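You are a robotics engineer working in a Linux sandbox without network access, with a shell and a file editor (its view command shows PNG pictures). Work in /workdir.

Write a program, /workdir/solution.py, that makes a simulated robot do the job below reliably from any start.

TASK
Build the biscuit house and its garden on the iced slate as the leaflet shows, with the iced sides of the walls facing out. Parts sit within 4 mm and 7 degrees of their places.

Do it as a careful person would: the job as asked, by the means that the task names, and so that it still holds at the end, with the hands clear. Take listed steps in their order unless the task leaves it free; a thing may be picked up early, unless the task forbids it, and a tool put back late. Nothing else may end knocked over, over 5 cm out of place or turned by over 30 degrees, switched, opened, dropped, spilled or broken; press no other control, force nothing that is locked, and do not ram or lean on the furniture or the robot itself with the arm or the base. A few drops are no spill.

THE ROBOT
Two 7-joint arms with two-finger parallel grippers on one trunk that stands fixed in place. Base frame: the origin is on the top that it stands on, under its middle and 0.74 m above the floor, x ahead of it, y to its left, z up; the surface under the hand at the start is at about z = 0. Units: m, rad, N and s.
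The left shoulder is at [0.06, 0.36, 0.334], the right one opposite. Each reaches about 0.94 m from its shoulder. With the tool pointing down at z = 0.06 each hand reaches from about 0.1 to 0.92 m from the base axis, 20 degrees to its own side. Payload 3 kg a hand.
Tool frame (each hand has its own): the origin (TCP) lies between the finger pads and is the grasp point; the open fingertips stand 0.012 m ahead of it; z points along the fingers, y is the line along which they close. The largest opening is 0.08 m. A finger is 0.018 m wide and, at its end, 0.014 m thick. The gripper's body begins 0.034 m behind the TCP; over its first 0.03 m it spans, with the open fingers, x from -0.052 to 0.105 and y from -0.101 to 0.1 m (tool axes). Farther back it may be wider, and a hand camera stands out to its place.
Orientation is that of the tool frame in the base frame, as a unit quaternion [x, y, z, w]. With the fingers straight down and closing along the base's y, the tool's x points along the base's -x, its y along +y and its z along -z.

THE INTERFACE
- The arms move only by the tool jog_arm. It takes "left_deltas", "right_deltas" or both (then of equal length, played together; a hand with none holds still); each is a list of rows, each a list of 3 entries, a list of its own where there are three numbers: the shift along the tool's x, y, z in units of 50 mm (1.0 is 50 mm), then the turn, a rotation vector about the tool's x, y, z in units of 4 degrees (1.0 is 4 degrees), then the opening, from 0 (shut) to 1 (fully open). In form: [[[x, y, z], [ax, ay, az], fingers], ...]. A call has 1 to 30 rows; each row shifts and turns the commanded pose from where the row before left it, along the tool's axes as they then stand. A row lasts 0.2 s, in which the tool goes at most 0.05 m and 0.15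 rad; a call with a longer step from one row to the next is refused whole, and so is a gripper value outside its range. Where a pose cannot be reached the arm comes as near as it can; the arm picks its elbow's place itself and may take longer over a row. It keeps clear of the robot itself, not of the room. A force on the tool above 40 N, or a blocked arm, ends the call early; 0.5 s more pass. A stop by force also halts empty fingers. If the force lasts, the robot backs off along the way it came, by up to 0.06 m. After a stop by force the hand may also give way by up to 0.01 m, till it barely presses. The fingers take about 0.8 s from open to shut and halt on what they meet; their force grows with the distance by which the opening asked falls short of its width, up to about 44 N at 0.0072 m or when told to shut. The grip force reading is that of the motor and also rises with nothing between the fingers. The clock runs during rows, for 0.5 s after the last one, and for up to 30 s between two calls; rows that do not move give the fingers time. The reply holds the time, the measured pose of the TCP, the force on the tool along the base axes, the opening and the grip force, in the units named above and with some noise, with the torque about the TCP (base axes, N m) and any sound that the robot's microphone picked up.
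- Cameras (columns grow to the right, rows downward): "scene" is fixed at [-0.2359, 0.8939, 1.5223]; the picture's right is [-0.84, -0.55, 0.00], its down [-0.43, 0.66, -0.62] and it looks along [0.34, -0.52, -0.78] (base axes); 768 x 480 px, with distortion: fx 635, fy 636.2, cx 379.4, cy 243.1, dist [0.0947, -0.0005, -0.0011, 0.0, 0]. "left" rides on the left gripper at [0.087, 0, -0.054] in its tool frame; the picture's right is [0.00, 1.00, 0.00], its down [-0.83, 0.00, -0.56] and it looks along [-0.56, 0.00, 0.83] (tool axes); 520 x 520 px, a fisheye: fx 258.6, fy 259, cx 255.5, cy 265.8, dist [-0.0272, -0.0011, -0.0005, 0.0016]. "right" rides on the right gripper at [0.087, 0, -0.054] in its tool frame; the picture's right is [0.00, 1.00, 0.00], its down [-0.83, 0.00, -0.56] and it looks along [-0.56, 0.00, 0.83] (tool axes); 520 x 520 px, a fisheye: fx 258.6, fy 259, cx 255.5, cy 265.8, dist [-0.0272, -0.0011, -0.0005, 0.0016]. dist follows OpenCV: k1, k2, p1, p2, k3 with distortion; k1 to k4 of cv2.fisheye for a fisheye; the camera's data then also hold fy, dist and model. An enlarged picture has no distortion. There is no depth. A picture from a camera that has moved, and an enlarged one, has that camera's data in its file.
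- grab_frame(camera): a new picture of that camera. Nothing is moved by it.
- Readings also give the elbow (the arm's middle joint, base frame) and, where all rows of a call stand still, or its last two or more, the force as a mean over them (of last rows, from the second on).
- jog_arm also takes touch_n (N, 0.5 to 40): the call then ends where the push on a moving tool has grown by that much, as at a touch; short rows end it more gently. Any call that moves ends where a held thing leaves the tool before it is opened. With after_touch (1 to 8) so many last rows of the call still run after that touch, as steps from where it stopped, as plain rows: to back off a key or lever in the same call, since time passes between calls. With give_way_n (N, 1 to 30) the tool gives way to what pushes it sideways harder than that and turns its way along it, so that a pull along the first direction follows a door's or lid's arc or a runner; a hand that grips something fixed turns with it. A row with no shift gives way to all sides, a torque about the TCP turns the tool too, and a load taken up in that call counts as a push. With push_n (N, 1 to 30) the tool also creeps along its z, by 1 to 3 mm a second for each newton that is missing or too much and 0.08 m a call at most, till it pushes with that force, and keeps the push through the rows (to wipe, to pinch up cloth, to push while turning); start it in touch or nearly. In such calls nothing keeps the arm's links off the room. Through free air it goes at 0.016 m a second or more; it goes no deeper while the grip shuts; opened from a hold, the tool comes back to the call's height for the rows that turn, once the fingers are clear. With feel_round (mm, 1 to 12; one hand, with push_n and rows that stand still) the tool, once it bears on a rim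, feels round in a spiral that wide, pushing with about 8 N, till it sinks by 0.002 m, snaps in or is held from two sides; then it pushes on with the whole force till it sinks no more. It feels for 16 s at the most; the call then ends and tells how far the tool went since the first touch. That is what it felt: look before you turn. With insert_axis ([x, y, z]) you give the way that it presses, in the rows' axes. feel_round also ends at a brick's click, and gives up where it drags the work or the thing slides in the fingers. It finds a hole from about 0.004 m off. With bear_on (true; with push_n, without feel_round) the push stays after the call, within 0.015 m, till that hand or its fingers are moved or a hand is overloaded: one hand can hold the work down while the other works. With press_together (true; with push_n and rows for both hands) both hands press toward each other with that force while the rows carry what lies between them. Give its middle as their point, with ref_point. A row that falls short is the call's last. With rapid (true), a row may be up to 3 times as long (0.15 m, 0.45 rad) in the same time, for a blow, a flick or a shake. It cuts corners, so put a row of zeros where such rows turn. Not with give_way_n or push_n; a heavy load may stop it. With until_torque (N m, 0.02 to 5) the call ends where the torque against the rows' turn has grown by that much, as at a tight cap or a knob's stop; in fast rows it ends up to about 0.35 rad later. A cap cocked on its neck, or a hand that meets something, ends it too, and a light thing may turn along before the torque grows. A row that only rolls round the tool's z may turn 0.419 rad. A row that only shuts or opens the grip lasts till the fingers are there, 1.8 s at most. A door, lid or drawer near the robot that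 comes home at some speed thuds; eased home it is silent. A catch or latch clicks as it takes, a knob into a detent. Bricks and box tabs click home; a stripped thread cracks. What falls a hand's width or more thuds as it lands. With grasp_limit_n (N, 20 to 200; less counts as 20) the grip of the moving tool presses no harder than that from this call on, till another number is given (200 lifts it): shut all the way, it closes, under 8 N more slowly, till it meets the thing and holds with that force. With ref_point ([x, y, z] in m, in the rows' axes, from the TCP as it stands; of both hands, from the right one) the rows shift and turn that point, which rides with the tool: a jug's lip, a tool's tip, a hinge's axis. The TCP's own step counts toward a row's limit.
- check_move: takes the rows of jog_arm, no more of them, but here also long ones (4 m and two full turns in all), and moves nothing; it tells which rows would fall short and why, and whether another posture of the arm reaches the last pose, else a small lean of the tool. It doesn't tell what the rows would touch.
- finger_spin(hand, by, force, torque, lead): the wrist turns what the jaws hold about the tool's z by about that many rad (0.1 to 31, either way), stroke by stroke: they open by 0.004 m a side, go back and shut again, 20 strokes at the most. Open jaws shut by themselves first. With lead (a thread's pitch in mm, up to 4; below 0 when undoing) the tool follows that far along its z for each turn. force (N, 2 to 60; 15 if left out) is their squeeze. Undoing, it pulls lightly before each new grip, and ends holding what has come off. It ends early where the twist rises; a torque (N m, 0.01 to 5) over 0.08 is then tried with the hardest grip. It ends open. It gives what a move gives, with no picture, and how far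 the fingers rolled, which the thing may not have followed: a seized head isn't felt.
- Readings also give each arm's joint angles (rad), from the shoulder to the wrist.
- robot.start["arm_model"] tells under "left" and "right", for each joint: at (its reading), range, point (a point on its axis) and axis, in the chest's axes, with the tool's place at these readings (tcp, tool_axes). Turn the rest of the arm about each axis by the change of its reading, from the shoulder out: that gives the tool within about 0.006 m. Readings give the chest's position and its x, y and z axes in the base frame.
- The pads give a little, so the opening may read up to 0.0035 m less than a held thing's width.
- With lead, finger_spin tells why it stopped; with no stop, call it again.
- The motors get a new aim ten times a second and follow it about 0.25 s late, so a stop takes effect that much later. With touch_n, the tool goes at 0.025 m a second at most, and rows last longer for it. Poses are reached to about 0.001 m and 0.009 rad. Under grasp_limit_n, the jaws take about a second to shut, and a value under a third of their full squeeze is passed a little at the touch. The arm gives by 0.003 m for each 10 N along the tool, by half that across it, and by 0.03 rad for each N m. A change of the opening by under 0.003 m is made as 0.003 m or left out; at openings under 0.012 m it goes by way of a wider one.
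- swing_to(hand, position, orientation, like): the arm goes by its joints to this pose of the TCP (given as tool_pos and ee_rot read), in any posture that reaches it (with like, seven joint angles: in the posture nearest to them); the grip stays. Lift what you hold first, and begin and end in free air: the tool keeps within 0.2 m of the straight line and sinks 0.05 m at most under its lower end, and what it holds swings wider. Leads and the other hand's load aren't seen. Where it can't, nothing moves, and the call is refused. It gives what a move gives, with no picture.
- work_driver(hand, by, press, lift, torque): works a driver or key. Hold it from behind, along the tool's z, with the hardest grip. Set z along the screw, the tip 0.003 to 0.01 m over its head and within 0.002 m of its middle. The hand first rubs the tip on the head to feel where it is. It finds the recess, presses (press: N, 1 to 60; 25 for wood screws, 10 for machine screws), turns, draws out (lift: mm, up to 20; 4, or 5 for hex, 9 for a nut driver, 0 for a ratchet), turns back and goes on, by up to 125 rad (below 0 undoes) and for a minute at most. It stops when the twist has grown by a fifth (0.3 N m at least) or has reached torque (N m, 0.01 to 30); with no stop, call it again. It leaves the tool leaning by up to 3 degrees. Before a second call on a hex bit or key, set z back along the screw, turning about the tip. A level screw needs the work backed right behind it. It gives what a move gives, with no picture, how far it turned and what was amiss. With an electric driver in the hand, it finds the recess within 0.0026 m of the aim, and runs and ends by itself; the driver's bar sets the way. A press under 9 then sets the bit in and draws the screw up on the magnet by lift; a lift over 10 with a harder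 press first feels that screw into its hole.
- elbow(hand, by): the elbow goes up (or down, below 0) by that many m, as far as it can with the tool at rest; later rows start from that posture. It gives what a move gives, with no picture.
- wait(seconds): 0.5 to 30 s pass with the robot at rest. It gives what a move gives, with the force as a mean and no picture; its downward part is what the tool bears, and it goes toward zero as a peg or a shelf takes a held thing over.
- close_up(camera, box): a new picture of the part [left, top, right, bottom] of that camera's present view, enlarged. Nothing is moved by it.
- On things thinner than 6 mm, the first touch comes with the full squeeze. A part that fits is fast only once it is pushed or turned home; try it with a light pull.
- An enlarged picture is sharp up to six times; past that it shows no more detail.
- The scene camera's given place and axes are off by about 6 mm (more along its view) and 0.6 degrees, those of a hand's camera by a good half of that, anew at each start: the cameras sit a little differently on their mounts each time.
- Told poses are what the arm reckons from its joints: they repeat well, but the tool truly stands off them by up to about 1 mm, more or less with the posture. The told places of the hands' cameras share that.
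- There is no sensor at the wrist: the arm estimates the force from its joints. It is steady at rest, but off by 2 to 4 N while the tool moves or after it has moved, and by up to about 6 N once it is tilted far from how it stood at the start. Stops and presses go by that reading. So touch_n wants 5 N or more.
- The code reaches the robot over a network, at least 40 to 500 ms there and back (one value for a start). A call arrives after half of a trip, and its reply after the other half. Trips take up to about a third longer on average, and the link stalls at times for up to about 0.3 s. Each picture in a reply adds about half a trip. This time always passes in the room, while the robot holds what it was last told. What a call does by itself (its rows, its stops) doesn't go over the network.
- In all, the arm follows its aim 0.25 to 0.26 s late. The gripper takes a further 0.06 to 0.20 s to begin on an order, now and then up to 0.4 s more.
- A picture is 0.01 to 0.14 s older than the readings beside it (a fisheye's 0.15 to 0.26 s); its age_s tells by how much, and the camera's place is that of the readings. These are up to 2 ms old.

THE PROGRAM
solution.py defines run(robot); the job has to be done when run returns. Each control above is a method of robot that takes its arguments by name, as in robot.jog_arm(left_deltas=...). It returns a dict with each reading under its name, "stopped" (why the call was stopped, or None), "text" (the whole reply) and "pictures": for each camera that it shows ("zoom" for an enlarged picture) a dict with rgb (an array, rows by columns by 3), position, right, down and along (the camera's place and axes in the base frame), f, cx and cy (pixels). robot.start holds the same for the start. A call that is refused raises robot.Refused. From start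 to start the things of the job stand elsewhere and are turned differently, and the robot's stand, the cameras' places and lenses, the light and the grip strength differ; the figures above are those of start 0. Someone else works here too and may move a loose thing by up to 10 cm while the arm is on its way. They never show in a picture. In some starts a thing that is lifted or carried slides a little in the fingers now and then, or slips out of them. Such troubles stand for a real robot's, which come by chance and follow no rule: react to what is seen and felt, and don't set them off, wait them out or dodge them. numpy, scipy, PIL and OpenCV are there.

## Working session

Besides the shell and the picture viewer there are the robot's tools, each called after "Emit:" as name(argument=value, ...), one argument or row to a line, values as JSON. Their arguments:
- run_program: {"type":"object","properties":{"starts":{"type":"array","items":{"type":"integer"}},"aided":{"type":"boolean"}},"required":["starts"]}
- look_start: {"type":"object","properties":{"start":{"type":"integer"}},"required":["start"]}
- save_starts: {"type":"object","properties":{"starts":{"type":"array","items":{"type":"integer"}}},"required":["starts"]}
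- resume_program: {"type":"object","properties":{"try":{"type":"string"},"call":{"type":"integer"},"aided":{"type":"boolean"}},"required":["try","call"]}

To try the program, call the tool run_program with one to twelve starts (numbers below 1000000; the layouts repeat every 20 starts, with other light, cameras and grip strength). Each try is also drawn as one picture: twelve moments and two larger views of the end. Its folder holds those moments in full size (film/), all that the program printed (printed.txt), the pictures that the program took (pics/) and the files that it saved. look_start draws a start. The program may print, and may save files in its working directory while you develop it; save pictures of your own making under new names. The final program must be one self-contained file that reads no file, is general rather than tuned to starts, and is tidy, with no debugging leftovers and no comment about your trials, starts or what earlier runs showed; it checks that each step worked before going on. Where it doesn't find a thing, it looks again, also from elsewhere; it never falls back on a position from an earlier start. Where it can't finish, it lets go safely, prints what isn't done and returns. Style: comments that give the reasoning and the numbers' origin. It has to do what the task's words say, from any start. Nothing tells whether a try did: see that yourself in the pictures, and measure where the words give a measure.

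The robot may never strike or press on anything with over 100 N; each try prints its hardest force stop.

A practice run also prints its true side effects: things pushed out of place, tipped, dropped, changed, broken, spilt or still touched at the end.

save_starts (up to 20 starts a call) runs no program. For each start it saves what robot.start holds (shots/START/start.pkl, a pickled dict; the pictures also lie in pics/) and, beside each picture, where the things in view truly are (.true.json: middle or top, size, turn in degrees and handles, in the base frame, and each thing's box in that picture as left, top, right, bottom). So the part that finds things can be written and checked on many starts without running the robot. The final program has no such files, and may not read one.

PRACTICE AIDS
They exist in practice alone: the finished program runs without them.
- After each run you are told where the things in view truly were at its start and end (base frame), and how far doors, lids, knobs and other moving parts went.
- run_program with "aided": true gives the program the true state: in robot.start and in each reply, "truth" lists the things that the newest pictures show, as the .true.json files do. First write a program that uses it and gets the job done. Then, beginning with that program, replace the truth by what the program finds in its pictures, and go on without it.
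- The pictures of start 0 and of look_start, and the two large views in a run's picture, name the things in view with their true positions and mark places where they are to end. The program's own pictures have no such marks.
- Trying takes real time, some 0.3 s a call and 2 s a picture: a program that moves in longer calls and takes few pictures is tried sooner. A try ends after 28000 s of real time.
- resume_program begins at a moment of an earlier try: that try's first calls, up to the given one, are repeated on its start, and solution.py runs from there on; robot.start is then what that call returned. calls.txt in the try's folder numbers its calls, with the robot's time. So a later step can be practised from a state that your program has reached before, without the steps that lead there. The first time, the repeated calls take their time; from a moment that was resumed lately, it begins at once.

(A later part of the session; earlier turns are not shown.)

```bash
cd /workdir; cat src/e_arm.py
```

```text
# ---------------------------------------------------------------- the robot's controls

ROW_SHIFT, ROW_TURN = 0.05, radians(4)      # the units of jog_arm's rows
FAST, SLOW, CREEP = 0.03, 0.004, 0.001      # m per row of 0.2 s
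GUARD = 7.0         # N; the force reading wanders by up to 4 N while the arm moves
GRIP_FORCE = 20     # N; the lowest limit there is, as everything here is food
NO_LIMIT = 200      # only without a limit do the jaws go straight to the opening asked
PINCH_FORCE = 1.2   # N; enough for a fragile part of a few grams, while soft food dents from 7 N on
# By how much the opening falls short of a fragile part's width. Jaws and pads press with 2 to 3.5 N
# for each mm, and meet an opening to 0.6 mm. The last two steps are for a part that is thinner than it should be.
PINCH_STEPS = 0.0008, 0.0010, 0.0012, 0.0014, 0.0016, 0.0024, 0.0034


class Arm:
    """One arm's state and its moves. Moves are made relative to the measured pose, which takes
    out the offset of about 1 mm between the commanded pose and the reached one."""

    def __init__(self, hand, robot, arms):
        self.hand, self.robot, self.arms = hand, robot, arms
        self.kinematics = Kinematics(hand, robot.start)
        self.side = np.sign(self.kinematics.shoulder[1])
        self.read(robot.start)
        self.eye = Eye(robot.start["pictures"][hand], self.pose)
        self.opening = min(self.gap, MAX_GAP)
        self.load = None        # the part in the fingers
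        self.grasp = None       # the tool's pose in that part's frame
        self.held_gap = None    # what the fingers read when they took it

    @property
    def other(self):
        return self.arms[OTHER[self.hand]]

    def read(self, reply):
        if self.hand + "_tool_pos" in reply:
            self.pose = shift(*reply[self.hand + "_tool_pos"])
            self.pose[:3, :3] = Rotation.from_quat(reply[self.hand + "_ee_rot"]).as_matrix()
            self.joints = np.array(reply[self.hand + "_joint angles"], float)
            self.gap = float(reply[self.hand + "_finger_gap"])
            self.squeeze = float(reply[self.hand + "_finger_force"])

    def call(self, control, **arguments):
        reply = getattr(self.robot, control)(**arguments)
        for arm in self.arms.values():
            arm.read(reply)
        for arm in self.arms.values():
            # A star that turns between the pads gets thinner, but not by half.
            if arm.load and (arm.gap < 0.5 * arm.held_gap or "left the tool" in (reply.get("stopped") or "")):
                arm.lose()
        return reply

    def lose(self):
        name, self.load = self.load.kind.name, None
        raise Trouble("the %s slipped out of the fingers" % name)

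    def bodies(self, joints=None):
        """Hand and links as solids; a link's sphere becomes a cube a little smaller than it."""
        tools, spheres = self.kinematics.forward(self.joints if joints is None else joints)
        links = Solids([shift(*c) for c in spheres[0]], np.outer(0.9 * RADII, np.ones(3)), 0 * RADII)
        return (HAND_BODY + fingers(self.gap)).at(tools[0]) + links

    def rows(self, poses, pace):
        """Rows along straight pieces through these poses; a turn counts with a lever of 0.1 m."""
        rows, last = [], self.pose
        for start, end in zip([self.pose] + poses, poses):
            length, angle = apart(start, end)
            count = math.ceil(max(length / pace, angle / min(10 * pace, 0.14), 1e-6))
            for i in range(1, count + 1):
                pose = blend(start, end, i / count)
                step, last = inv(last) @ pose, pose
                rows.append([(step[:3, 3] / ROW_SHIFT).tolist(), (rotvec_of(step) / ROW_TURN).tolist(),
                             self.opening / MAX_GAP])
        return rows

    def move(self, *poses, pace=FAST, guard=None):
        """Goes through the poses; tells whether it got to the last one without being stopped."""
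        rows = self.rows(list(poses), pace)
        options = {"touch_n": guard} if guard else {}
        for first in range(0, len(rows), 30):
            reply = self.call("jog_arm", **{self.hand + "_deltas": rows[first:first + 30]}, **options)
            if reply["stopped"]:
                note("stopped", self.hand, reply["stopped"], np.round(self.pose[:3, 3] - poses[-1][:3, 3], 4))
                if "on something" in reply["stopped"]:
                    raise Trouble("the %s arm leant on something" % self.hand)
                return False
        length, angle = apart(self.pose, poses[-1])
        return length < 0.006 and angle < radians(3)

    def settle(self, pose, within=0.0004):
        """Removes what is left of the error. The joints stick and slip by about 0.3 mm, so a whole
        correction would overshoot."""
        for _ in range(3):
            if is_within(apart(self.pose, pose), (within, radians(0.35))):
                break
            self.move(blend(self.pose, pose, 0.7), pace=SLOW)

    def feel_in(self):
        """Presses a jammed part down in a spiral of 2 mm, until it finds its slot and is home."""
        still = [[0, 0, 0], [0, 0, 0], self.opening / MAX_GAP]
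        reply = self.call("jog_arm", **{self.hand + "_deltas": [still] * 2}, push_n=6, feel_round=2,
                          insert_axis=(-self.pose[2, :3]).tolist())
        note("  felt", reply["text"].splitlines()[-2:])

    def swing(self, joints):
        """Goes to a posture by the joints; gives False if the robot finds no way there."""
        pose, before = self.kinematics.forward(joints)[0][0], self.joints
        try:
            reply = self.call("swing_to", hand=self.hand, position=pose[:3, 3].tolist(), like=joints.tolist(),
                              orientation=Rotation.from_matrix(pose[:3, :3]).as_quat().tolist())
        except self.robot.Refused as refusal:
            note("refused", refusal, self.hand, self.joints, joints, self.other.joints)
            return False
        if reply["stopped"]:
            back = np.clip(before - self.joints, -0.08, 0.08)
            self.move(self.kinematics.forward(self.joints + back)[0][0])
            raise Trouble("the %s arm was stopped on its way" % self.hand)
        return True

    def rest(self):
        """Arm and fingers still creep by up to 1 mm for half a second after a move."""
        self.call("wait", seconds=0.5)

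    def set_fingers(self, opening):
        self.opening = float(np.clip(opening, 0, MAX_GAP))
        still = [[0, 0, 0], [0, 0, 0], self.opening / MAX_GAP]
        self.call("jog_arm", **{self.hand + "_deltas": [still] * 4}, grasp_limit_n=NO_LIMIT if opening else GRIP_FORCE)

    def pinch(self, width):
        """Takes a part that 20 N would crush, asking a little more each time until the pads bear on it.
        The jaws make no steps under 3 mm, so each try starts from the open hand."""
        wide = self.opening
        for short in PINCH_STEPS:
            self.set_fingers(wide)
            self.set_fingers(width - short)
            first = self.squeeze
            self.rest()
            note("  pinch", short, self.gap, first, self.squeeze)
            if self.squeeze > PINCH_FORCE:
                break

    def open_wide(self):
        """Takes the fingers out of the middle of the camera's picture."""
        if self.opening < MAX_GAP:
            self.set_fingers(MAX_GAP)

    def snap(self, points=None):
        """A picture, enlarged to these points unless they fill most of the fisheye anyway."""
        box = None if points is None else self.eye.box_round(points, self.pose)
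        if box is None or box[2] - box[0] > 360:
            picture = self.call("grab_frame", camera=self.hand)["pictures"][self.hand]
        else:
            picture = self.call("close_up", camera=self.hand, box=box)["pictures"]["zoom"]
        own_hand = (PALM + fingers(self.gap)).at(self.pose)
        return View(picture, self.eye, own_hand + self.bodies().beyond(self.pose[:3, 3], 0.25) + MAST
                    + self.other.bodies())
```

```bash
cd /workdir; cat src/i_grasps.py src/k_building.py
```

```text
# ---------------------------------------------------------------- choosing a grasp

APPROACH = 0.06         # the hand looks at a part from so far above its grasp
FINGER_ROOMS = (0.005, 0.0), (0.003, 1.0)   # between an open pad and the part on the way to it, and its cost
RELEASE_ROOM = 0.004    # the same, after letting go


def backed_off(tool, distance):
    """The tool lifted as steeply as it can be without moving along the line on which it closes."""
    return shift(*distance * unit(Z - tool[2, 1] * tool[:3, 1])) @ tool


def fingertip_depth(tool):
    """How far the lowest corner of a fingertip lies under the middle of the pads."""
    return -(PAD_END - PAD_MIDDLE) * tool[2, 2] + 0.009 * abs(tool[2, 0])


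def slant_cost(tool):
    return 0.75 * math.acos(np.clip(-tool[2, 2], -1, 1)) ** 2 + 0.5 * tool[2, 1] ** 2


def grasps(part):
    """The tool's poses in the part's frame, each with the width there and a cost for its slant."""
    kind, lies = part.kind, part.pose[2, 2] < 0.7
    floor = apply(part.pose, kind.mesh.points)[:, 2].min()
    for heading, point, width, cost in kind.grips:
        for lean in np.radians(np.arange(-110, 120, 10)) if lies else kind.leans:
            pads = shift(*point) @ tool_down(heading, lean)
            if not lies:    # a slanting fingertip reaches lower by its corner, so the grasp moves up
                pads = raised(pads, fingertip_depth(pads) - (PAD_END - PAD_MIDDLE))
            pads = part.pose @ pads
            if pads[2, 2] < -0.5 and abs(pads[2, 1]) < 0.3:
                pads = backed_off(pads, max(0, floor + 0.002 - pads[2, 3] + fingertip_depth(pads)))
                yield inv(part.pose) @ pads @ shift(z=-PAD_MIDDLE), width, cost + slant_cost(pads)


def crowding(tools, gap, solids, own=Solids()):
    """What it costs to have the hand at these poses among the solids; infinite if it would touch.
    `own` is the part that lies between the fingers."""
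    solids, cost = solids.near(tools[-1][:3, 3], 0.22), 0.0
    for skin, things, least, wanted in ((finger_skin(round(gap, 3)), solids, 0.001, 0.005),
                                        (BODY_SKIN, solids + own, 0.003, 0.015)):
        gaps = np.min([things.distances(apply(tool, skin)).min(1) for tool in tools], 0) - least
        if gaps.min() < 0:
            return np.inf
        cost += shortfall(gaps, wanted).sum()
    return cost


def column(scene, arm, tools, solids):
    """The cost and the postures for going down through these poses from above. It costs more where
    this arm has failed before, and on the other arm's side of the bench, since that one has to make way."""
    cost = max(0.0, -arm.side * tools[-1][1, 3] - 0.1) + sum(
        3 for failed, end in scene.dead_ends for tool in tools
        if failed is arm and is_within(apart(tool, end), (0.015, radians(18))))
    for extra, height in enumerate((TRAVEL_HEIGHT, LOW_TRAVEL_HEIGHT)):
        top = raised(tools[0], max(0.03, height - tools[0][2, 3]))
        chain = posture_chain(arm, [top] + tools, solids, arm.other.bodies(PARKING[-1]))
        if chain:
            return cost + chain[0] + 0.5 * extra, chain[1]
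    return np.inf, None


class Plan:
    """Which arm takes a part how, and its postures, from the top down, at both ends of the move."""

    def __init__(self, arm, grasp, width, opening, taking, putting=None):
        self.arm, self.grasp, self.width, self.opening = arm, grasp, width, opening
        self.taking, self.putting, self.cost = taking, putting, None


def cheapest(choices):
    """The best plan, or None. A choice is a cost with either a plan or further choices, whose costs
    add to it. The cheapest one is always followed up first, so most are never worked out."""
    heap, order = [(0.0, 0, choices)], itertools.count(1)
    while heap:
        cost, _, choice = heapq.heappop(heap)
        if isinstance(choice, Plan):
            choice.cost = cost
            return choice
        for extra, further in choice:
            if np.isfinite(extra):
                heapq.heappush(heap, (cost + extra, next(order), further))
    return None


def plan_move(scene, arms, part, way, failures=()):
    """The best plan to take the part and bring it along this way (in the base frame), or None.
    For a part that is in a hand already, only the putting down is planned. An arm's grasp that
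    has failed before is chosen less readily."""
    solids, fixed, known = scene.solids(without=part) + scene.columns, scene.solids() + MAST, {}

    def once(function, *arguments, key):
        """Turning a round part at its place leads to the same poses again and again."""
        key = function, key[0], (key[1].round(4) + 0).tobytes()
        if key not in known:
            known[key] = function(*arguments)
        return known[key]

    def room_to_take(grasp, width, opening):
        taking = [backed_off(part.pose @ grasp, distance) for distance in (APPROACH, 0.025, 0)]
        yield crowding(taking[1:], opening, solids, part.solids), room_to_put(arms, grasp, width, opening, taking[::2])

    def room_to_put(arms, grasp, width, opening, taking):
        for angle in part.kind.turns:
            putting = [pose @ turn(angle * Z) @ grasp for pose in way]
            cost = slant_cost(putting[-1]) + once(crowding, [backed_off(putting[-1], 0.025)] + putting[1:],
                                                  width + 2 * RELEASE_ROOM, solids, key=(None, putting[-1]))
            for arm in arms:
                doubt = sum(a is arm and is_within(apart(g, grasp), (0.006, radians(15))) for a, g in failures)
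                yield cost + doubt, postures(arm, grasp, width, opening, taking, [putting[0], putting[-1]])

    def postures(arm, grasp, width, opening, taking, putting):
        cost, first = once(column, scene, arm, taking, fixed, key=(arm, taking[-1])) if taking else (0.0, None)
        if np.isfinite(cost):
            extra, second = once(column, scene, arm, putting, fixed, key=(arm, putting[-1]))
            yield cost + extra, Plan(arm, grasp, width, opening, first, second)

    for arm in arms:
        if arm.load is part:
            return cheapest(room_to_put([arm], arm.grasp, arm.gap, None, None))
    return cheapest((cost + extra, room_to_take(grasp, width, min(width + 2 * room, MAX_GAP)))
                    for grasp, width, cost in grasps(part) for room, extra in FINGER_ROOMS)


def plan_drag(scene, arms, part):
    """For a star that lies where no hand fits round it: a plan to draw it into the open with one
    fingertip on its top, and the shift. The open hand slants so that the rest of it stays clear."""
    solids, fixed = (scene.solids(without=part) + scene.columns).near(part.middle, 0.35), scene.solids() + MAST
    floor, radius = scene.floor(part.middle), part.kind.radius
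    low, tall = solids.above(floor + 0.002), fixed.above(0.06)
    slants = []     # each with its lowest corner at the origin
    for heading, lean, tilt in itertools.product(around(36), (30, 40, 50), (-40, -30, -20, -10, 10, 20, 30, 40)):
        slant = tool_down(heading, radians(lean)) @ turn(radians(tilt) * X)
        corners = apply(slant, finger_skin(MAX_GAP))
        slants.append(shift(*-corners[corners[:, 2].argmin()]) @ slant)

    def openness(point):
        """Beyond 0.2 from the arms' columns, 0.11 from other tall things and 0.03 from low ones, a hand is free."""
        return (min(0.2, scene.columns.distance(point + 0.06 * Z)) + min(0.11, tall.distance(point + 0.06 * Z))
                + 2 * min(0.03, low.distance(point) - radius))

    def touches(step):
        # Pressed ahead of its middle, the star trails behind the fingertip instead of swerving.
        for ahead, aside, cost in ((0.4, 0, 0.0), (0.6, 0, 0.4), (0.6, -0.8, 0.8), (0.6, 0.8, 0.8)):
            spot = part.middle + apply(turn(aside * Z), ahead * radius * unit(step)) + STAR_THICKNESS / 2 * Z
            for tool in shift(*spot) @ slants:
                if solids.distance(apply(tool, COARSE_BODY_SKIN)).min() > 0.003:
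                    yield cost + slant_cost(tool), room([raised(tool, APPROACH), tool, shift(*step) @ tool])

    def room(tools):
        yield crowding(tools + [blend(*tools[1:], 0.5)], MAX_GAP, solids), postures(tools)

    def postures(tools):
        for arm in arms:
            cost, chain = column(scene, arm, tools, fixed)
            yield cost, Plan(arm, inv(part.pose) @ tools[1], None, MAX_GAP, chain)

    def gain(step):
        line = part.middle + np.outer(np.linspace(0, 1, 12), step)
        gaps = low.distance(line)
        is_free = gaps.min() >= min(gaps[0], radius) and {scene.floor(point) for point in line} == {floor}
        return is_free * (openness(line[-1]) - openness(line[0]) - 0.1 * norm(step))

    ways = [step for length in (0.03, 0.06, 0.10, 0.15)
            for step in sorted((length * level(heading) for heading in around(24)), key=gain)[-2:]]
    for step in sorted(ways, key=gain, reverse=True):
        if gain(step) > 0.01 and (plan := cheapest(touches(step))):
            return plan, step
    return None, None

# ---------------------------------------------------------------- building

TOLERANCE = 0.0032, radians(5.5)    # the task's 4 mm and 7 degrees, less what measuring may be off by
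SEATED = 0.003, radians(4)          # a part is let go only this near the end of its way
MENDABLE = 0.008, radians(31)       # a part this near its place is set right without lifting it out
# After a jam the aim is varied by about half the play of a groove, along the slate's axes.
RETRIES = [(0, 0), (0, 0), (0.0007, 0.0007), (-0.0007, -0.0007)]
AWKWARD = 4.5       # the cost of a plan with several clearances near their least
SPARE_MOVES = 24    # for staging, mending and mishaps; more than a good run ever needs


def deviation(kind, pose, goal):
    """How far a part's middle is from where it should be, and by what angle it is turned from that."""
    length = norm(apply(pose, kind.middle) - apply(goal, kind.middle))
    if kind.is_round:
        return length, math.acos(min(1.0, pose[:3, 2] @ goal[:3, 2]))
    return length, min(apart(pose, goal @ turn(angle * Z))[1] for angle in kind.turns)


class Builder:
    def __init__(self, robot):
        by_hand = {}
        for hand in HANDS:
            by_hand[hand] = Arm(hand, robot, by_hand)
        self.arms = list(by_hand.values())
        self.scene = Scene(self.arms)
        self.pilot = Pilot(self.scene)
        self.lookout = Lookout(self.arms, self.pilot)
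        self.steps = leaflet()
        self.places = [place for step in self.steps for place in step]
        self.mishaps = Trouble, robot.Refused
        self.taken_from = None      # for the part in a hand: the arm's postures, its pose and the grasp then
        self.must_review = self.must_survey = False

    def holder(self):
        return next((arm for arm in self.arms if arm.load), None)

    def prepare(self):
        self.lookout.survey(self.places, [view for arm in self.arms for view in self.lookout.calibrate(arm)])

    def build(self):
        """Fills the places in their order. What is built is measured again after a step of several
        parts and before any mending; after a mishap the other parts are looked for anew, too."""
        for _ in range(len(self.places) + SPARE_MOVES):
            try:
                if self.must_review:
                    self.review()
                empty = [place for place in self.places if not place.part]
                if self.must_survey and empty and not self.holder():
                    self.lookout.survey(empty)
                    self.must_survey = False
                place = next((place for place in self.places if not place.is_done), None)
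                if not place:
                    return
                self.fill(place)
                step = next(step for step in self.steps if place in step)
                self.must_review = place.part and (not place.is_done or len(step) > 1 and place is step[-1])
            except self.mishaps as mishap:
                print("Looking again: %s." % mishap)
                note("TROUBLE", mishap)
                self.must_review = self.must_survey = True

    def errors(self, part, place):
        return deviation(part.kind, part.pose, self.scene.slate @ place.pose)

    def plan(self, part, way, failures=()):
        return plan_move(self.scene, self.arms, part, [self.scene.slate @ pose for pose in way], failures)

    def fill(self, place):
        """Makes one move towards filling this place."""
        holder = self.holder()
        parts = [holder.load] if holder else [part for part in self.scene.parts if not part.place]
        parts = [part for part in parts if part.kind is place.kind]
        if holder and (place.part or not parts or len(place.failures) % 2 == 0):
            return self.put_back()      # a second failure calls for a new grasp
        if place.part:
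            return self.mend(place.part, place)
        if not parts:
            raise Trouble("no %s was found" % place.kind.name)
        for part in parts:
            if not holder and is_within(self.errors(part, place), MENDABLE):
                return self.judge(part, place)
        plans = [(plan, part) for part in parts if (plan := self.plan(part, place.way, place.failures))]
        plan, part = min(plans, key=lambda choice: choice[0].cost, default=(None, parts[0]))
        if not holder and (not plan or plan.cost > AWKWARD) and self.ease(part, place, plan):
            return
        if not plan:
            if not holder:
                raise Trouble("no grasp suits the %s" % place.kind.name)
            return self.put_back()
        note("PLAN", part.kind.name, plan.arm.hand, round(plan.cost, 2), show(plan.grasp))
        if holder or self.grip(plan, part):
            place.failures.append((plan.arm, plan.grasp))       # it counts as one until it has worked
            self.carry(plan)
            self.put(plan, place, place.way)
            place.failures.pop()

    def mend(self, part, place):
        """Takes a part that sits a little off, lifts it by 2 mm and sets it right."""
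        way = [raised(place.pose, 0.002)] * 2 + [place.pose]
        plan = self.plan(part, way)
        note("MEND", part.kind.name, np.round(self.errors(part, place), 4), plan and (plan.arm.hand, round(plan.cost, 2), show(plan.grasp)))
        place.mendings += 1 if plan else 2
        if not plan:
            self.judge(part, place)
        elif self.grip(plan, part):
            self.put(plan, place, way)

    def ease(self, part, place, awkward_plan):
        """Prepares a part that no grasp brings to its place, or only an awkward one: it is set down
        elsewhere, a neighbour is taken out of the way, or it is drawn into the open. Tells whether
        one of these was tried."""
        scene = self.scene

        def is_easier():
            plan = self.plan(part, place.way)
            return plan and (not awkward_plan or plan.cost < awkward_plan.cost - 1)

        if not awkward_plan and self.stage(part, is_easier):
            return True
        neighbours = sorted((p for p in scene.parts if p.kind.is_loose and not p.place and p is not part
                             and norm(p.middle - part.middle) < 0.15 + part.kind.radius),
                            key=lambda p: norm(p.middle - part.middle))
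        for neighbour in neighbours:
            scene.parts.remove(neighbour)
            is_in_the_way = is_easier()
            scene.parts.append(neighbour)
            if is_in_the_way and self.stage(neighbour, is_easier):
                return True
        place.drags += 1
        if part.kind in STARS and place.drags <= (3 if awkward_plan else 6) and self.drag(part):
            return True
        # It may take more than one neighbour to make room.
        return not awkward_plan and any(self.stage(p, lambda: norm(p.middle - part.middle) > 0.2) for p in neighbours)

    def stage(self, part, is_helpful):
        """Moves a part to a free spot, upright or as it lies, if there is one where that helps."""
        scene, kind, start = self.scene, part.kind, part.pose
        lowest = apply(start, kind.mesh.points)[:, 2].min()
        stances = [np.eye(4)] * (kind.is_loose or kind in (ROOF, ROLL))
        stances += [turn(a * Z) @ shift(*-start[:3, 3]) @ raised(start, start[2, 3] - lowest)
                    for a in around(6) if kind.is_round and not part.is_upright]
        for spot, stance in itertools.product(scene.free_spots(part)[:4], stances):
            stop = shift(*spot) @ stance
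            plan = self.plan(part, [inv(scene.slate) @ raised(stop, height) for height in (0.015, 0.006, 0.001)])
            scene.lay(part, stop)
            helps, part.pose = plan and plan.cost < AWKWARD and is_helpful(), start
            if helps:
                note("STAGE", kind.name, plan.arm.hand, round(plan.cost, 2), np.round(spot, 3), show(plan.grasp))
                if self.grip(plan, part):
                    self.lift(plan.arm)
                    self.set_down(plan.putting, plan.arm.kinematics.forward(plan.putting[-1])[0][0])
                return True
        return False

    def drag(self, part):
        """Draws a star into the open with one fingertip; tells whether there was a way to try that."""
        plan, step = plan_drag(self.scene, self.arms, part)
        if not plan:
            return False
        note("DRAG", part.kind.name, plan.arm.hand, round(plan.cost, 2), step.round(3), show(part.pose @ plan.grasp))
        arm = plan.arm
        self.approach(plan, part, raised(part.pose @ plan.grasp, APPROACH))
        tool = part.pose @ plan.grasp
        self.descend(arm, raised(tool, 0.008), part)
        arm.move(raised(tool, -0.004), pace=CREEP, guard=GUARD)
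        note(" touch", show(inv(shift(*tool[:3, 3])) @ shift(*arm.pose[:3, 3])))
        pressed = raised(arm.pose, -0.0012)     # about 5 N, by the arm's give
        arm.move(pressed, shift(*step) @ pressed, pace=SLOW, guard=3 * GUARD)
        part.pose = shift(*arm.pose[:2, 3] - pressed[:2, 3]) @ part.pose
        arm.move(raised(arm.pose, APPROACH))
        self.must_survey = True
        return True

    def approach(self, plan, part, tool):
        """Brings the hand to this pose over the part, and measures the part from there."""
        is_there, plan.arm.opening = self.pilot.visit(plan.arm, plan.taking), plan.opening
        if not (is_there and (plan.arm.move(tool) or plan.arm.move(tool, pace=SLOW, guard=GUARD))):
            self.scene.dead_ends.append((plan.arm, tool))
            raise Trouble("the way to the %s is blocked" % part.kind.name)
        if not self.lookout.confirm(plan.arm, part):
            raise Trouble("the %s is no longer where it was seen" % part.kind.name)

    def descend(self, arm, tool, part):
        """The last of the way to a part. The force reading may jump by itself, but not twice at one spot."""
        if not any(arm.move(tool, pace=SLOW, guard=GUARD) or apart(arm.pose, tool)[0] < 0.002 for _ in range(2)):
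            self.scene.dead_ends.append((arm, tool))
            arm.move(backed_off(arm.pose, APPROACH))
            raise Trouble("the hand met something on its way to the %s" % part.kind.name)

    def grip(self, plan, part):
        """Closes the fingers on the part. Gives False if it lies so differently that the plan is void."""
        arm, planned, name = plan.arm, part.pose, part.kind.name
        self.approach(plan, part, backed_off(part.pose @ plan.grasp, APPROACH))
        tool = part.pose @ plan.grasp
        if part.kind.is_round and part.is_upright:      # its own turn doesn't matter
            tool = shift(*part.pose[:3, 3] - planned[:3, 3]) @ planned @ plan.grasp
        solids = self.scene.solids(without=part).grown(-0.001)      # measuring again shifts it by about that
        if not is_within(apart(tool, planned @ plan.grasp), (0.006, radians(8))) \
                or np.isinf(crowding([tool], arm.opening, solids, part.solids)):
            return False
        arm.move(backed_off(tool, 0.025))
        arm.settle(backed_off(tool, 0.025), 0.0007)
        self.descend(arm, tool, part)
        if part.kind.is_fragile:
            arm.pinch(plan.width)
        else:
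            arm.set_fingers(0)
        note(" grip", round(arm.gap, 4), plan.width, show(inv(tool) @ arm.pose))
        if not 0.8 * plan.width - 0.003 < arm.gap < plan.width + 0.004 or arm.squeeze < PINCH_FORCE:
            self.let_go(arm, plan.opening)
            raise Trouble("the fingers did not get hold of the %s" % name)
        arm.load, arm.grasp, arm.held_gap = part, inv(part.pose) @ arm.pose, arm.gap
        self.taken_from = plan.taking, part.pose, arm.grasp
        self.scene.parts.remove(part)
        if part.place:
            part.place.part, part.place = None, None
        return True

    def lift(self, arm):
        """Draws the part slowly out of its rack, and takes it up to the top of the hand's way down."""
        top = arm.kinematics.forward(self.taken_from[0][0])[0][0]
        if arm.pose[2, 3] < top[2, 3] - 0.025:
            arm.move(raised(arm.pose, 0.02), pace=SLOW)
            arm.move(raised(arm.pose, top[2, 3] - arm.pose[2, 3]))

    def carry(self, plan):
        self.lift(plan.arm)
        if not self.pilot.visit(plan.arm, plan.putting):
            raise Trouble("the way to the slate is blocked")

    def let_go(self, arm, opening):
        arm.load = None
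        arm.set_fingers(max(opening, 0.016))
        arm.move(backed_off(arm.pose, 0.025), pace=SLOW)
        arm.move(backed_off(arm.pose, APPROACH - 0.025))

    def put_back(self):
        """Returns the part in the hand to where it was taken. The hand finds its old pose more exactly
        than a picture tells the grasp, so that only counts where the part has clearly slid."""
        postures, pose, grasp = self.taken_from
        if not is_within(apart(grasp, self.holder().grasp), (0.004, radians(4))):
            grasp = self.holder().grasp
        self.set_down(postures, raised(pose @ grasp, 0.001))

    def set_down(self, postures, tool):
        """Sets the part in the hand down on the bench, or into its rack, at this pose of the tool."""
        arm = self.holder()
        part = arm.load
        note("SET DOWN", part.kind.name)
        if not self.pilot.visit(arm, postures):
            raise Trouble("the way to the bench is blocked")
        arm.move(raised(tool, 0.025))
        arm.settle(raised(tool, 0.025))
        if not arm.move(tool, pace=CREEP, guard=GUARD) and not part.kind.is_loose:
            arm.feel_in()
        self.scene.lay(part, arm.pose @ inv(arm.grasp))
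        self.scene.parts.append(part)
        self.let_go(arm, arm.gap + 2 * RELEASE_ROOM + 0.002)

    def put(self, plan, place, way):
        """Lowers the part in the hand along this way, lets it go at its end and looks at it there."""
        arm, part, scene = plan.arm, plan.arm.load, self.scene
        kind = part.kind
        planned = arm.kinematics.forward(plan.putting[-1])[0][0]

        def tool_at(pose):
            return min((scene.slate @ pose @ turn(angle * Z) @ arm.grasp for angle in kind.turns),
                       key=lambda tool: apart(tool, planned)[1])

        def is_at(pose, limits):
            return is_within(apart(arm.pose, tool_at(pose)), limits)

        def bring(*poses, pace=SLOW):
            """A part that sits far otherwise than planned would take the hand among the other things."""
            if not is_within(apart(tool_at(end), planned), (0.025, radians(20))) \
                    or np.isinf(crowding([backed_off(tool_at(end), 0.002)], arm.gap + 0.002, scene.solids())):
                raise Trouble("the %s has shifted in the fingers" % kind.name)
            return arm.move(*map(tool_at, poses), pace=pace, guard=None if pace == FAST else GUARD)

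        *upper, hover, mouth, end = way
        self.lookout.post_watcher(arm, Part(kind, scene.slate @ place.pose), np.r_[[arm.joints], plan.putting])
        self.lookout.gauge(arm, is_known=False)
        if arm.pose[2, 3] > tool_at(way[0])[2, 3] + 0.02 and not bring(raised(way[0], 0.015), pace=FAST):
            raise Trouble("the way down to the slate is blocked")
        for pose in upper:
            bring(pose)
        for offset in RETRIES:
            for _ in range(3):
                bring(hover)
                views = self.lookout.gauge(arm)
                if is_at(hover, (0.002, radians(2))):
                    break
            aim = shift(*offset) @ self.stick_offset(place, views)
            bring(aim @ mouth)
            arm.settle(tool_at(aim @ mouth))
            bring(aim @ blend(mouth, end, min(1, 0.010 / apart(mouth, end)[0])), end, pace=CREEP)
            if place.is_slot and arm.pose[2, 3] > tool_at(end)[2, 3] + 0.003:
                arm.feel_in()
            self.lookout.gauge(arm)
            note(" seated", kind.name, show(inv(tool_at(end) @ inv(arm.grasp)) @ part.pose))
            if is_within(deviation(kind, part.pose, scene.slate @ end), SEATED):
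                break
            arm.move(raised(arm.pose, mouth[2, 3] - (inv(scene.slate) @ part.pose)[2, 3]), pace=SLOW)
        else:
            raise Trouble("the %s does not go into its place" % kind.name)
        if not place.is_slot and not is_at(end, (0.001, radians(1.5))):
            arm.move(tool_at(end), pace=CREEP, guard=GUARD)
        part.pose = scene.slate @ place.pose @ inv(end) @ inv(scene.slate) @ arm.pose @ inv(arm.grasp)
        scene.parts.append(part)
        self.let_go(arm, arm.gap + 2 * RELEASE_ROOM + 0.002)
        if not self.lookout.inspect(arm, part, place):
            raise Trouble("the %s did not stay in its place" % kind.name)
        self.judge(part, place)

    def stick_offset(self, place, views):
        """For a part of the tree: how far the stick's top leans off the socket, in the slate's frame."""
        stick = self.scene.trunk()
        if not (stick and place.is_in_tree):
            return np.eye(4)
        solids = self.scene.part_solids(stick) + self.holder().load.solids + SLATE_SOLIDS.at(self.scene.slate)
        upright = self.scene.slate @ shift(*SOCKET, SEAT)
        pose, agreed = refine(STICK, upright, views, [0.0003, 0.0003, 0.0003, 0.03, 0.03, 1e-6], solids,
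                              frame=upright @ shift(z=0.006))
        keep("stick", STICK, pose, views, solids)
        top = apply(inv(upright) @ pose, (STICK_TOP - SEAT) * Z)
        note(" stick", round(agreed, 2), (1000 * top).round(1))
        return shift(*top[:2])

    def judge(self, part, place):
        """Counts a place as done if its part sits well, or if it sits near and mending has been tried enough."""
        errors = self.errors(part, place)
        place.part, part.place = (part, place) if is_within(errors, MENDABLE) else (None, None)
        place.is_done = is_within(errors, MENDABLE if place.mendings > 1 else TOLERANCE)
        note(" JUDGE", part.kind.name, show(inv(self.scene.slate @ place.pose) @ part.pose), np.round(errors, 4), place.is_done)

    def review(self):
        """Measures all that is built from several sides, and opens the places again where it is amiss.
        Walls under a roof and the lower parts of the tree can't be seen, but they can't have been
        moved either."""
        if self.holder():
            self.pilot.go(self.holder(), PARKING[0])
        views = self.lookout.slate_views()
        built = [place for place in self.places if place.part]
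        for i, place in enumerate(built):
            if any(p.is_in_tree and place.is_in_tree or (p.kind, place.kind) == (ROOF, WALL) for p in built[i + 1:]):
                continue
            if self.lookout.remeasure(place.part, place, views):
                self.judge(place.part, place)
            else:
                self.scene.parts.remove(place.part)
                place.part, place.is_done, self.must_survey = None, False, True
        self.must_review = False

    def finish(self):
        """Lets go of what is still held, takes the hands away and tells what is amiss."""
        try:
            if self.holder():
                self.put_back()
            for arm in self.arms:
                self.pilot.go(arm, PARKING[0])
        except self.mishaps as mishap:
            print("While clearing away: %s." % mishap)
        for place in self.places:
            if not place.part:
                print("Not done: the %s is not in its place." % place.kind.name)
            elif not is_within(errors := self.errors(place.part, place), TOLERANCE):
                print("In doubt: the %s seems %.1f mm and %.0f degrees off."
                      % (place.kind.name, 1000 * errors[0], math.degrees(errors[1])))


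def run(robot):
    builder = Builder(robot)
    try:
        builder.prepare()
        builder.build()
    except builder.mishaps as mishap:
        print("Stopped: %s." % mishap)
    builder.finish()
```

```bash
cd /workdir; cat src/j_looking.py
```

```text
# ---------------------------------------------------------------- looking

SLATE_CORNERS = lattice([-SLATE_HALF[0], SLATE_HALF[0]], [-SLATE_HALF[1], SLATE_HALF[1]], [0, ICING_TOP])
# The directions from which the left hand surveys its half of the bench; the right one mirrors them:
# target x and y, heading and pitch in degrees, distance.
OVERVIEW = (0.33, 0.0, -30, 78, 0.42)
BENCH_VIEWS = [(0.42, 0.27, 0, 58, 0.34), (0.36, 0.30, 90, 68, 0.36), (0.28, 0.40, -175, 72, 0.36),
               (0.38, 0.38, -80, 72, 0.36)]
GOOD_FIT, POOR_FIT = 0.33, 0.2      # see quality()
# What to expect of the slate in a view, given another one: each posture has its own error.
BETWEEN_POSTURES = [0.002, 0.002, 0.001, radians(0.15), radians(0.15), radians(0.3)]
# The pads fix a part along the line on which they close; it may slide and swivel between them.
IN_THE_FINGERS = [0.003, 0.001, 0.002, 0.02, 0.1, 0.04]


def alike(kind):
    """Until their icing has been looked at, the two gables are alike."""
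    return DOOR_GABLE if kind is WINDOW_GABLE else kind


def slate_rims(slate):
    """The piped rims of grooves and sockets, which hide the foot of a part."""
    return SLATE_SOLIDS.at(slate).only(slice(1, None))


def fit_held(kind, pose, pads, own, watched, slate, solids, looseness=1.0):
    """Fits a held part and the slate together, in the holding hand's view and the other one's.
    `slate` is as the other hand sees it. Gives the poses of both as the holding arm reckons, and
    how well the views agree with the part's."""
    spreads = np.array(BETWEEN_POSTURES + IN_THE_FINGERS)
    if kind in STARS:
        spreads[11] = 0.15
    elif kind.colours == "biscuit":     # gripped by its faces, it lies flat on the pads
        spreads[[9, 11]] = 0.004
    spreads[6:] *= looseness
    in_pads, hiding = inv(pads) @ pose, solids + slate_rims(slate)

    def poses(numbers):
        S, P = slate @ nudge(numbers[:6]), pads @ nudge(numbers[6:]) @ in_pads
        return S, P, slate @ inv(S) @ P

    def match(numbers, reach):
        S, P, seen = poses(numbers)
        return [match_slate(own, S, reach, solids + kind.solids.at(P)), match_part(kind, P, own, reach, hiding),
                match_part(kind, seen, watched, reach, hiding)]

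    offset = inv(slate) @ fit_slate(own, slate, solids + kind.solids.at(pose))[0]
    numbers = np.r_[offset[:3, 3], rotvec_of(offset), np.zeros(6)]
    numbers[6:] = best_guess(match(numbers, 0.007)[1:], lambda six: poses(np.r_[numbers[:6], six])[1:], spreads[6:])
    for reach in (0.002, 0.0013, 0.001):
        matches = match(numbers, reach)
        numbers = solve(lambda u: np.concatenate([softened(m.misses(T)) for m, T in zip(matches, poses(u))]),
                        spreads, numbers)
    S, P, seen = poses(numbers)
    note("  held", [(len(m.points), float(round(agreement([m], T), 2))) for m, T in zip(matches, (S, P, seen))],
         (numbers * np.array([1000] * 3 + [57.3] * 3 + [1000] * 3 + [57.3] * 3)).round(1).tolist())
    return S, P, (agreement(matches[1:2], P) + agreement(matches[2:], seen)) / 2


class Lookout:
    """Takes the pictures that tell where things are, and keeps the scene up to date."""

    def __init__(self, arms, pilot):
        self.arms, self.pilot, self.scene = arms, pilot, pilot.scene
        self.is_watched = False

    def aim(self, arm, target, heading, pitch, distance):
        """Brings the camera to see the target from about this direction (in degrees)."""
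        choices = [(abs(turned) / 60 + steeper / 12 + 12 * farther,
                    viewpoint(arm, target, radians(heading + turned), radians(pitch + steeper), distance + farther))
                   for turned in (0, 15, -15, 30, -30, 60, -60) for steeper in (0, 8, 16) for farther in (0, 0.05)]
        arm.open_wide()
        if not self.pilot.go_to_one_of(arm, choices):
            return False
        arm.rest()
        return True

    def overview(self, arm):
        x, y, heading, pitch, distance = OVERVIEW
        if not self.aim(arm, np.array([x, y, 0]), heading * arm.side, pitch, distance):
            raise Trouble("the %s hand can't get over the bench" % arm.hand)
        return arm.snap()

    def bench_views(self, arm, turned=0):
        views = []
        for x, y, heading, pitch, distance in BENCH_VIEWS:
            target = np.array([x, y * arm.side, 0])
            if self.aim(arm, target, (heading + turned) * arm.side, pitch, distance):
                views += [arm.snap(), arm.snap(disc(target, 0.17))]
        return views

    def calibrate(self, arm):
        """Calibrates the arm's camera on the slate; gives its views of the bench. Where the
        close views don't agree, the slate was moved in between, and it starts anew."""
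        for _ in range(3):
            wide = self.overview(arm)
            slate = spot_slate(wide)
            close = [arm.snap(disc(slate[:3, 3], 0.15)) for heading in (-130, -40, 50)
                     if self.aim(arm, slate[:3, 3], heading * arm.side, 76, 0.33)]
            views = [wide] + self.bench_views(arm)
            slate = calibrate(arm.eye, close + views[:1] + views[1::2], slate)
            agreed = [agreement([match_slate(view, slate, 0.0015, Solids())], slate) for view in close]
            note("calibrated", arm.hand, np.round(agreed, 2), slate[:3, 3].round(4), round(math.degrees(yaw_of(slate)), 2))
            if len(agreed) > 1 and min(agreed) > 0.4:
                arm.eye.white, self.scene.slate = white_of(close, slate), slate
                return views
        raise Trouble("the slate was not found")

    def free_arms(self):
        return [arm for arm in self.arms if not arm.load]

    def survey(self, places, views=None):
        """Finds the boards and the parts for these places anew: where they were before, anywhere
        on the bench, fallen into their places, and at last in pictures from other sides."""
        scene = self.scene
        views = views or [view for arm in self.free_arms() for view in self.bench_views(arm)]
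        scene.read_bench(views)
        before = [part for part in scene.parts if not part.place]
        scene.parts = [part for part in scene.parts if part.place]
        missing, found = [alike(place.kind) for place in places], []

        def look(least, candidates=None):
            for part in scene.find(missing, candidates or scene.likely_stances(missing, views), views, least):
                missing.remove(part.kind)
                found.append(part)

        if before:
            look(GOOD_FIT, [(alike(part.kind), [slightly_turned(part.kind, part.pose)]) for part in before])
        look(GOOD_FIT)
        look(0.8 * GOOD_FIT)
        if missing:
            views = views + [view for arm in self.free_arms() for view in self.bench_views(arm, 45)]
            look(0.8 * GOOD_FIT)
            look(POOR_FIT, [(alike(p.kind), [slightly_turned(p.kind, scene.slate @ p.pose)]) for p in places[:3]])
            look(POOR_FIT)
        redness = {part: self.face_out(part, views) for part in found if part.kind in (DOOR_GABLE, WALL)}
        gables = sorted((part for part in redness if part.kind is DOOR_GABLE), key=redness.get)
        wanted = [place.kind for place in places]
        if WINDOW_GABLE in wanted and gables and (DOOR_GABLE not in wanted or redness[gables[0]] < 0.05):
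            gables[0].kind = WINDOW_GABLE

    def face_out(self, part, views):
        """Turns a biscuit's frame so that the icing is on its -y side; gives the share of red there."""
        solids = self.scene.part_solids(part)
        shares = decoration(part, views, solids)
        for side in (1, -1):
            arm = max(self.free_arms(), key=lambda arm: arm.side * part.middle[1])
            if np.ptp(shares.sum(1)) < 0.04 and self.aim(arm, part.middle, math.degrees(yaw_of(part.pose)) + 90 * side,
                                                         50, 0.26):
                views = views + [arm.snap(disc(part.middle, 0.08))]
                shares = decoration(part, views, solids)
        note("icing", part.kind.name, shares.round(2).tolist())
        if shares[1].sum() > shares[0].sum():
            part.pose = part.pose @ turn(pi * Z)
        return shares[:, 1].max()

    def confirm(self, arm, part):
        """Measures a part from just above its grasp; tells whether it is still there."""
        kind = part.kind
        view = arm.snap(apply(part.pose, kind.mesh.points))
        solids = self.scene.part_solids(part) + kind.rack.at(part.pose)
        pose = search(kind, slightly_turned(kind, part.pose), lattice(steps(0.004, 0.002), steps(0.004, 0.002), [0]),
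                      [view], solids)[1]
        tilt = 0.02 if part.is_upright else 0.1
        pose, agreed = refine(kind, pose, [view], [0.002, 0.002, 0.0005, tilt, tilt, 0.1], solids)
        rating = quality(kind, pose, agreed, [view], solids)
        note(" confirm", kind.name, round(rating, 2), round(agreed, 2), show(inv(part.pose) @ pose))
        keep("confirm", kind, pose, [view], solids)
        if rating > POOR_FIT:
            self.scene.lay(part, pose)
        return rating > POOR_FIT

    def post_watcher(self, arm, goal, postures):
        """Brings the other hand's camera to where it sees a part at its goal, and the slate,
        from another side than the holding hand's camera does."""
        watcher, target = arm.other, goal.middle
        tool = arm.kinematics.forward(postures[-1])[0][0]
        own_sight = unit(target - (tool @ arm.eye.mount)[:3, 3])
        hiding = self.scene.part_solids() + self.scene.room.above(0.03) + arm.bodies(postures[-1]) + MAST
        skin = apply(goal.pose, goal.kind.skin)
        rim = apply(self.scene.slate, slate_edges(Z)[0][::8])
        choices = []
        for heading, pitch, distance in itertools.product(around(18), (22, 30, 40, 52), (0.32, 0.40, 0.50, 0.62)):
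            pose = viewpoint(watcher, target, heading, radians(pitch), distance)
            camera = (pose @ watcher.eye.mount)[:3, 3]
            across = norm(np.cross(own_sight, unit(target - camera)))
            seen = (1 - hiding.hide(camera, skin).mean()) * (1 - hiding.hide(camera, rim).mean())
            cramped = 10 * max(0, 0.2 - pose[0, 3])         # beside the mast
            choices.append((5 * (1 - seen * across) + 3 * distance + abs(pitch - 30) / 100 + cramped, pose))
        watcher.open_wide()
        self.is_watched = self.pilot.go_to_one_of(watcher, choices, union(arm.bodies(joints) for joints in postures))
        note(" watcher", self.is_watched, show(inv(shift(*target)) @ shift(*watcher.pose[:3, 3])))
        watcher.rest()

    def both_views(self, arm, part):
        """The hand's own view and the watcher's, with the slate as the watcher sees it. Where the
        other hand has found no place to watch from, the own camera stands in for it."""
        scene, watcher = self.scene, arm.other if self.is_watched else arm
        watched = watcher.snap(np.r_[apply(scene.slate, SLATE_CORNERS), apply(part.pose, part.kind.skin)])
        slate, agreed = fit_slate(watched, scene.slate, scene.part_solids(part) + part.solids)
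        note("  slate", round(agreed, 2), show(inv(scene.slate) @ slate))
        if agreed < 0.35:
            keep("lost", part.kind, scene.slate, [watched], scene.part_solids(part) + part.solids)
            raise Trouble("the slate is not where it was")
        return arm.snap(), watched, slate

    def gauge(self, arm, is_known=True):
        """Measures where the part sits in the fingers, and where the slate is as this arm reckons.
        Gives both views, brought into line with that. Near its place much of the part is hidden,
        so a grasp that is known already gives way only to a fit that is clearly better."""
        part, kind = arm.load, arm.load.kind
        part.pose, pads = arm.pose @ inv(arm.grasp), arm.pose @ shift(z=PAD_MIDDLE)
        own, watched, seen_slate = self.both_views(arm, part)
        solids = self.scene.part_solids()

        def fit(guess, looseness, best=(None, None, -1)):
            new = fit_held(kind, guess, pads, own, watched, seen_slate, solids, looseness)
            return new if new[2] > best[2] + 0.07 else best

        best = fit(part.pose, 0.25 if is_known else 1)
        if is_known and best[2] < 0.85:
            best = fit(part.pose, 1, best)
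        if best[2] < 0.65:
            # It may have slid, swivelled between the pads or, as a star, turned round its axis.
            poses = [pads @ turn(radians(a) * Y) @ inv(pads) @ part.pose @ turn(radians(b) * Z)
                     for a in range(-30, 31, 6) for b in ((-15, 0, 15, 30) if kind in STARS else (0,))]
            shifts = lattice(steps(0.009, 0.003), [0], np.arange(-0.006, 0.016, 0.003)) @ pads[:3, :3].T
            best = fit(search(kind, poses, shifts, [own, watched], solids + slate_rims(seen_slate))[1], 1, best)
        slate, pose, agreed = best
        if agreed < 0.5 and arm.squeeze < PINCH_FORCE / 3:
            arm.lose()
        watched.told = slate @ inv(seen_slate) @ watched.told
        keep("gauge", kind, pose, [own, watched], solids + slate_rims(slate))
        self.scene.set_slate(slate)
        if agreed > 0.3:
            part.pose, arm.grasp = pose, inv(pose) @ arm.pose
        return [own, watched]

    def remeasure(self, part, place, views):
        """Fits a part at its place; tells whether it is there. Much of it is hidden there, so the fit
        starts from what the place allows: in a slot, a part can only lean."""
        kind, solids = part.kind, self.scene.part_solids(part) + slate_rims(self.scene.slate)
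        seat = min((self.scene.slate @ place.pose @ turn(angle * Z) for angle in kind.turns),
                   key=lambda pose: apart(pose, part.pose)[1])
        spreads = [0.001, 0.0005, 0.0007, 0.04, 0.02, 0.01] if place.is_slot else [0.0015, 0.0015, 0.001, 0.02, 0.02, 0.08]
        pose, agreed = refine(kind, seat, views, spreads, solids, frame=seat @ shift(z=0.005))
        if agreed < 0.8:
            loose = refine(kind, part.pose, views, [0.005] * 3 + [0.1, 0.1, 0.25], solids)
            note("  loose", round(agreed, 2), round(loose[1], 2), show(inv(seat) @ loose[0]))
            pose, agreed = loose if loose[1] > agreed + 0.15 else (pose, agreed)
        note(" remeasure", kind.name, round(agreed, 2), show(inv(seat) @ pose))
        keep("remeasure%d" % (1000 * place.pose[0, 3]), kind, pose, views, solids)
        if agreed > 0.4:
            part.pose = pose
        return agreed > 0.4

    def inspect(self, arm, part, place):
        """Measures a part that this hand has just let go of; tells whether it is there."""
        own, watched, slate = self.both_views(arm, part)
        watched.told = self.scene.slate @ inv(slate) @ watched.told
        return self.remeasure(part, place, [own, watched])

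    def slate_views(self):
        """Close views of the slate from several sides, all brought into line with its pose in the
        scene. If they don't show it where it was, it is looked for from above."""
        scene, arms = self.scene, self.free_arms()
        for _ in range(3):
            fits, corners = [], apply(scene.slate, np.r_[SLATE_CORNERS, SLATE_CORNERS * [0.8, 0.8, 8]])
            for arm, heading in itertools.product(arms, (-130, -40, 30)[:4 - len(arms)]):
                if self.aim(arm, apply(scene.slate, 0.04 * Z), heading * arm.side, 52, 0.33):
                    view = arm.snap(corners)
                    fits.append((view, *fit_slate(view, scene.slate, scene.part_solids())))
            note(" slate views", [round(fit[2], 2) for fit in fits])
            fits = [fit for fit in fits if fit[2] > 0.5]
            if len(fits) > 1:
                scene.set_slate(planar(*np.mean([fit[1][:2, 3] for fit in fits], 0), 0, yaw_of(fits[0][1])))
                for view, slate, _ in fits:
                    view.told = scene.slate @ inv(slate) @ view.told
                return [fit[0] for fit in fits]
            view = self.overview(arms[0])
            scene.set_slate(spot_slate(view))
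            scene.set_slate(fit_slate(view, scene.slate, scene.part_solids())[0])
        raise Trouble("the slate was not found")
```

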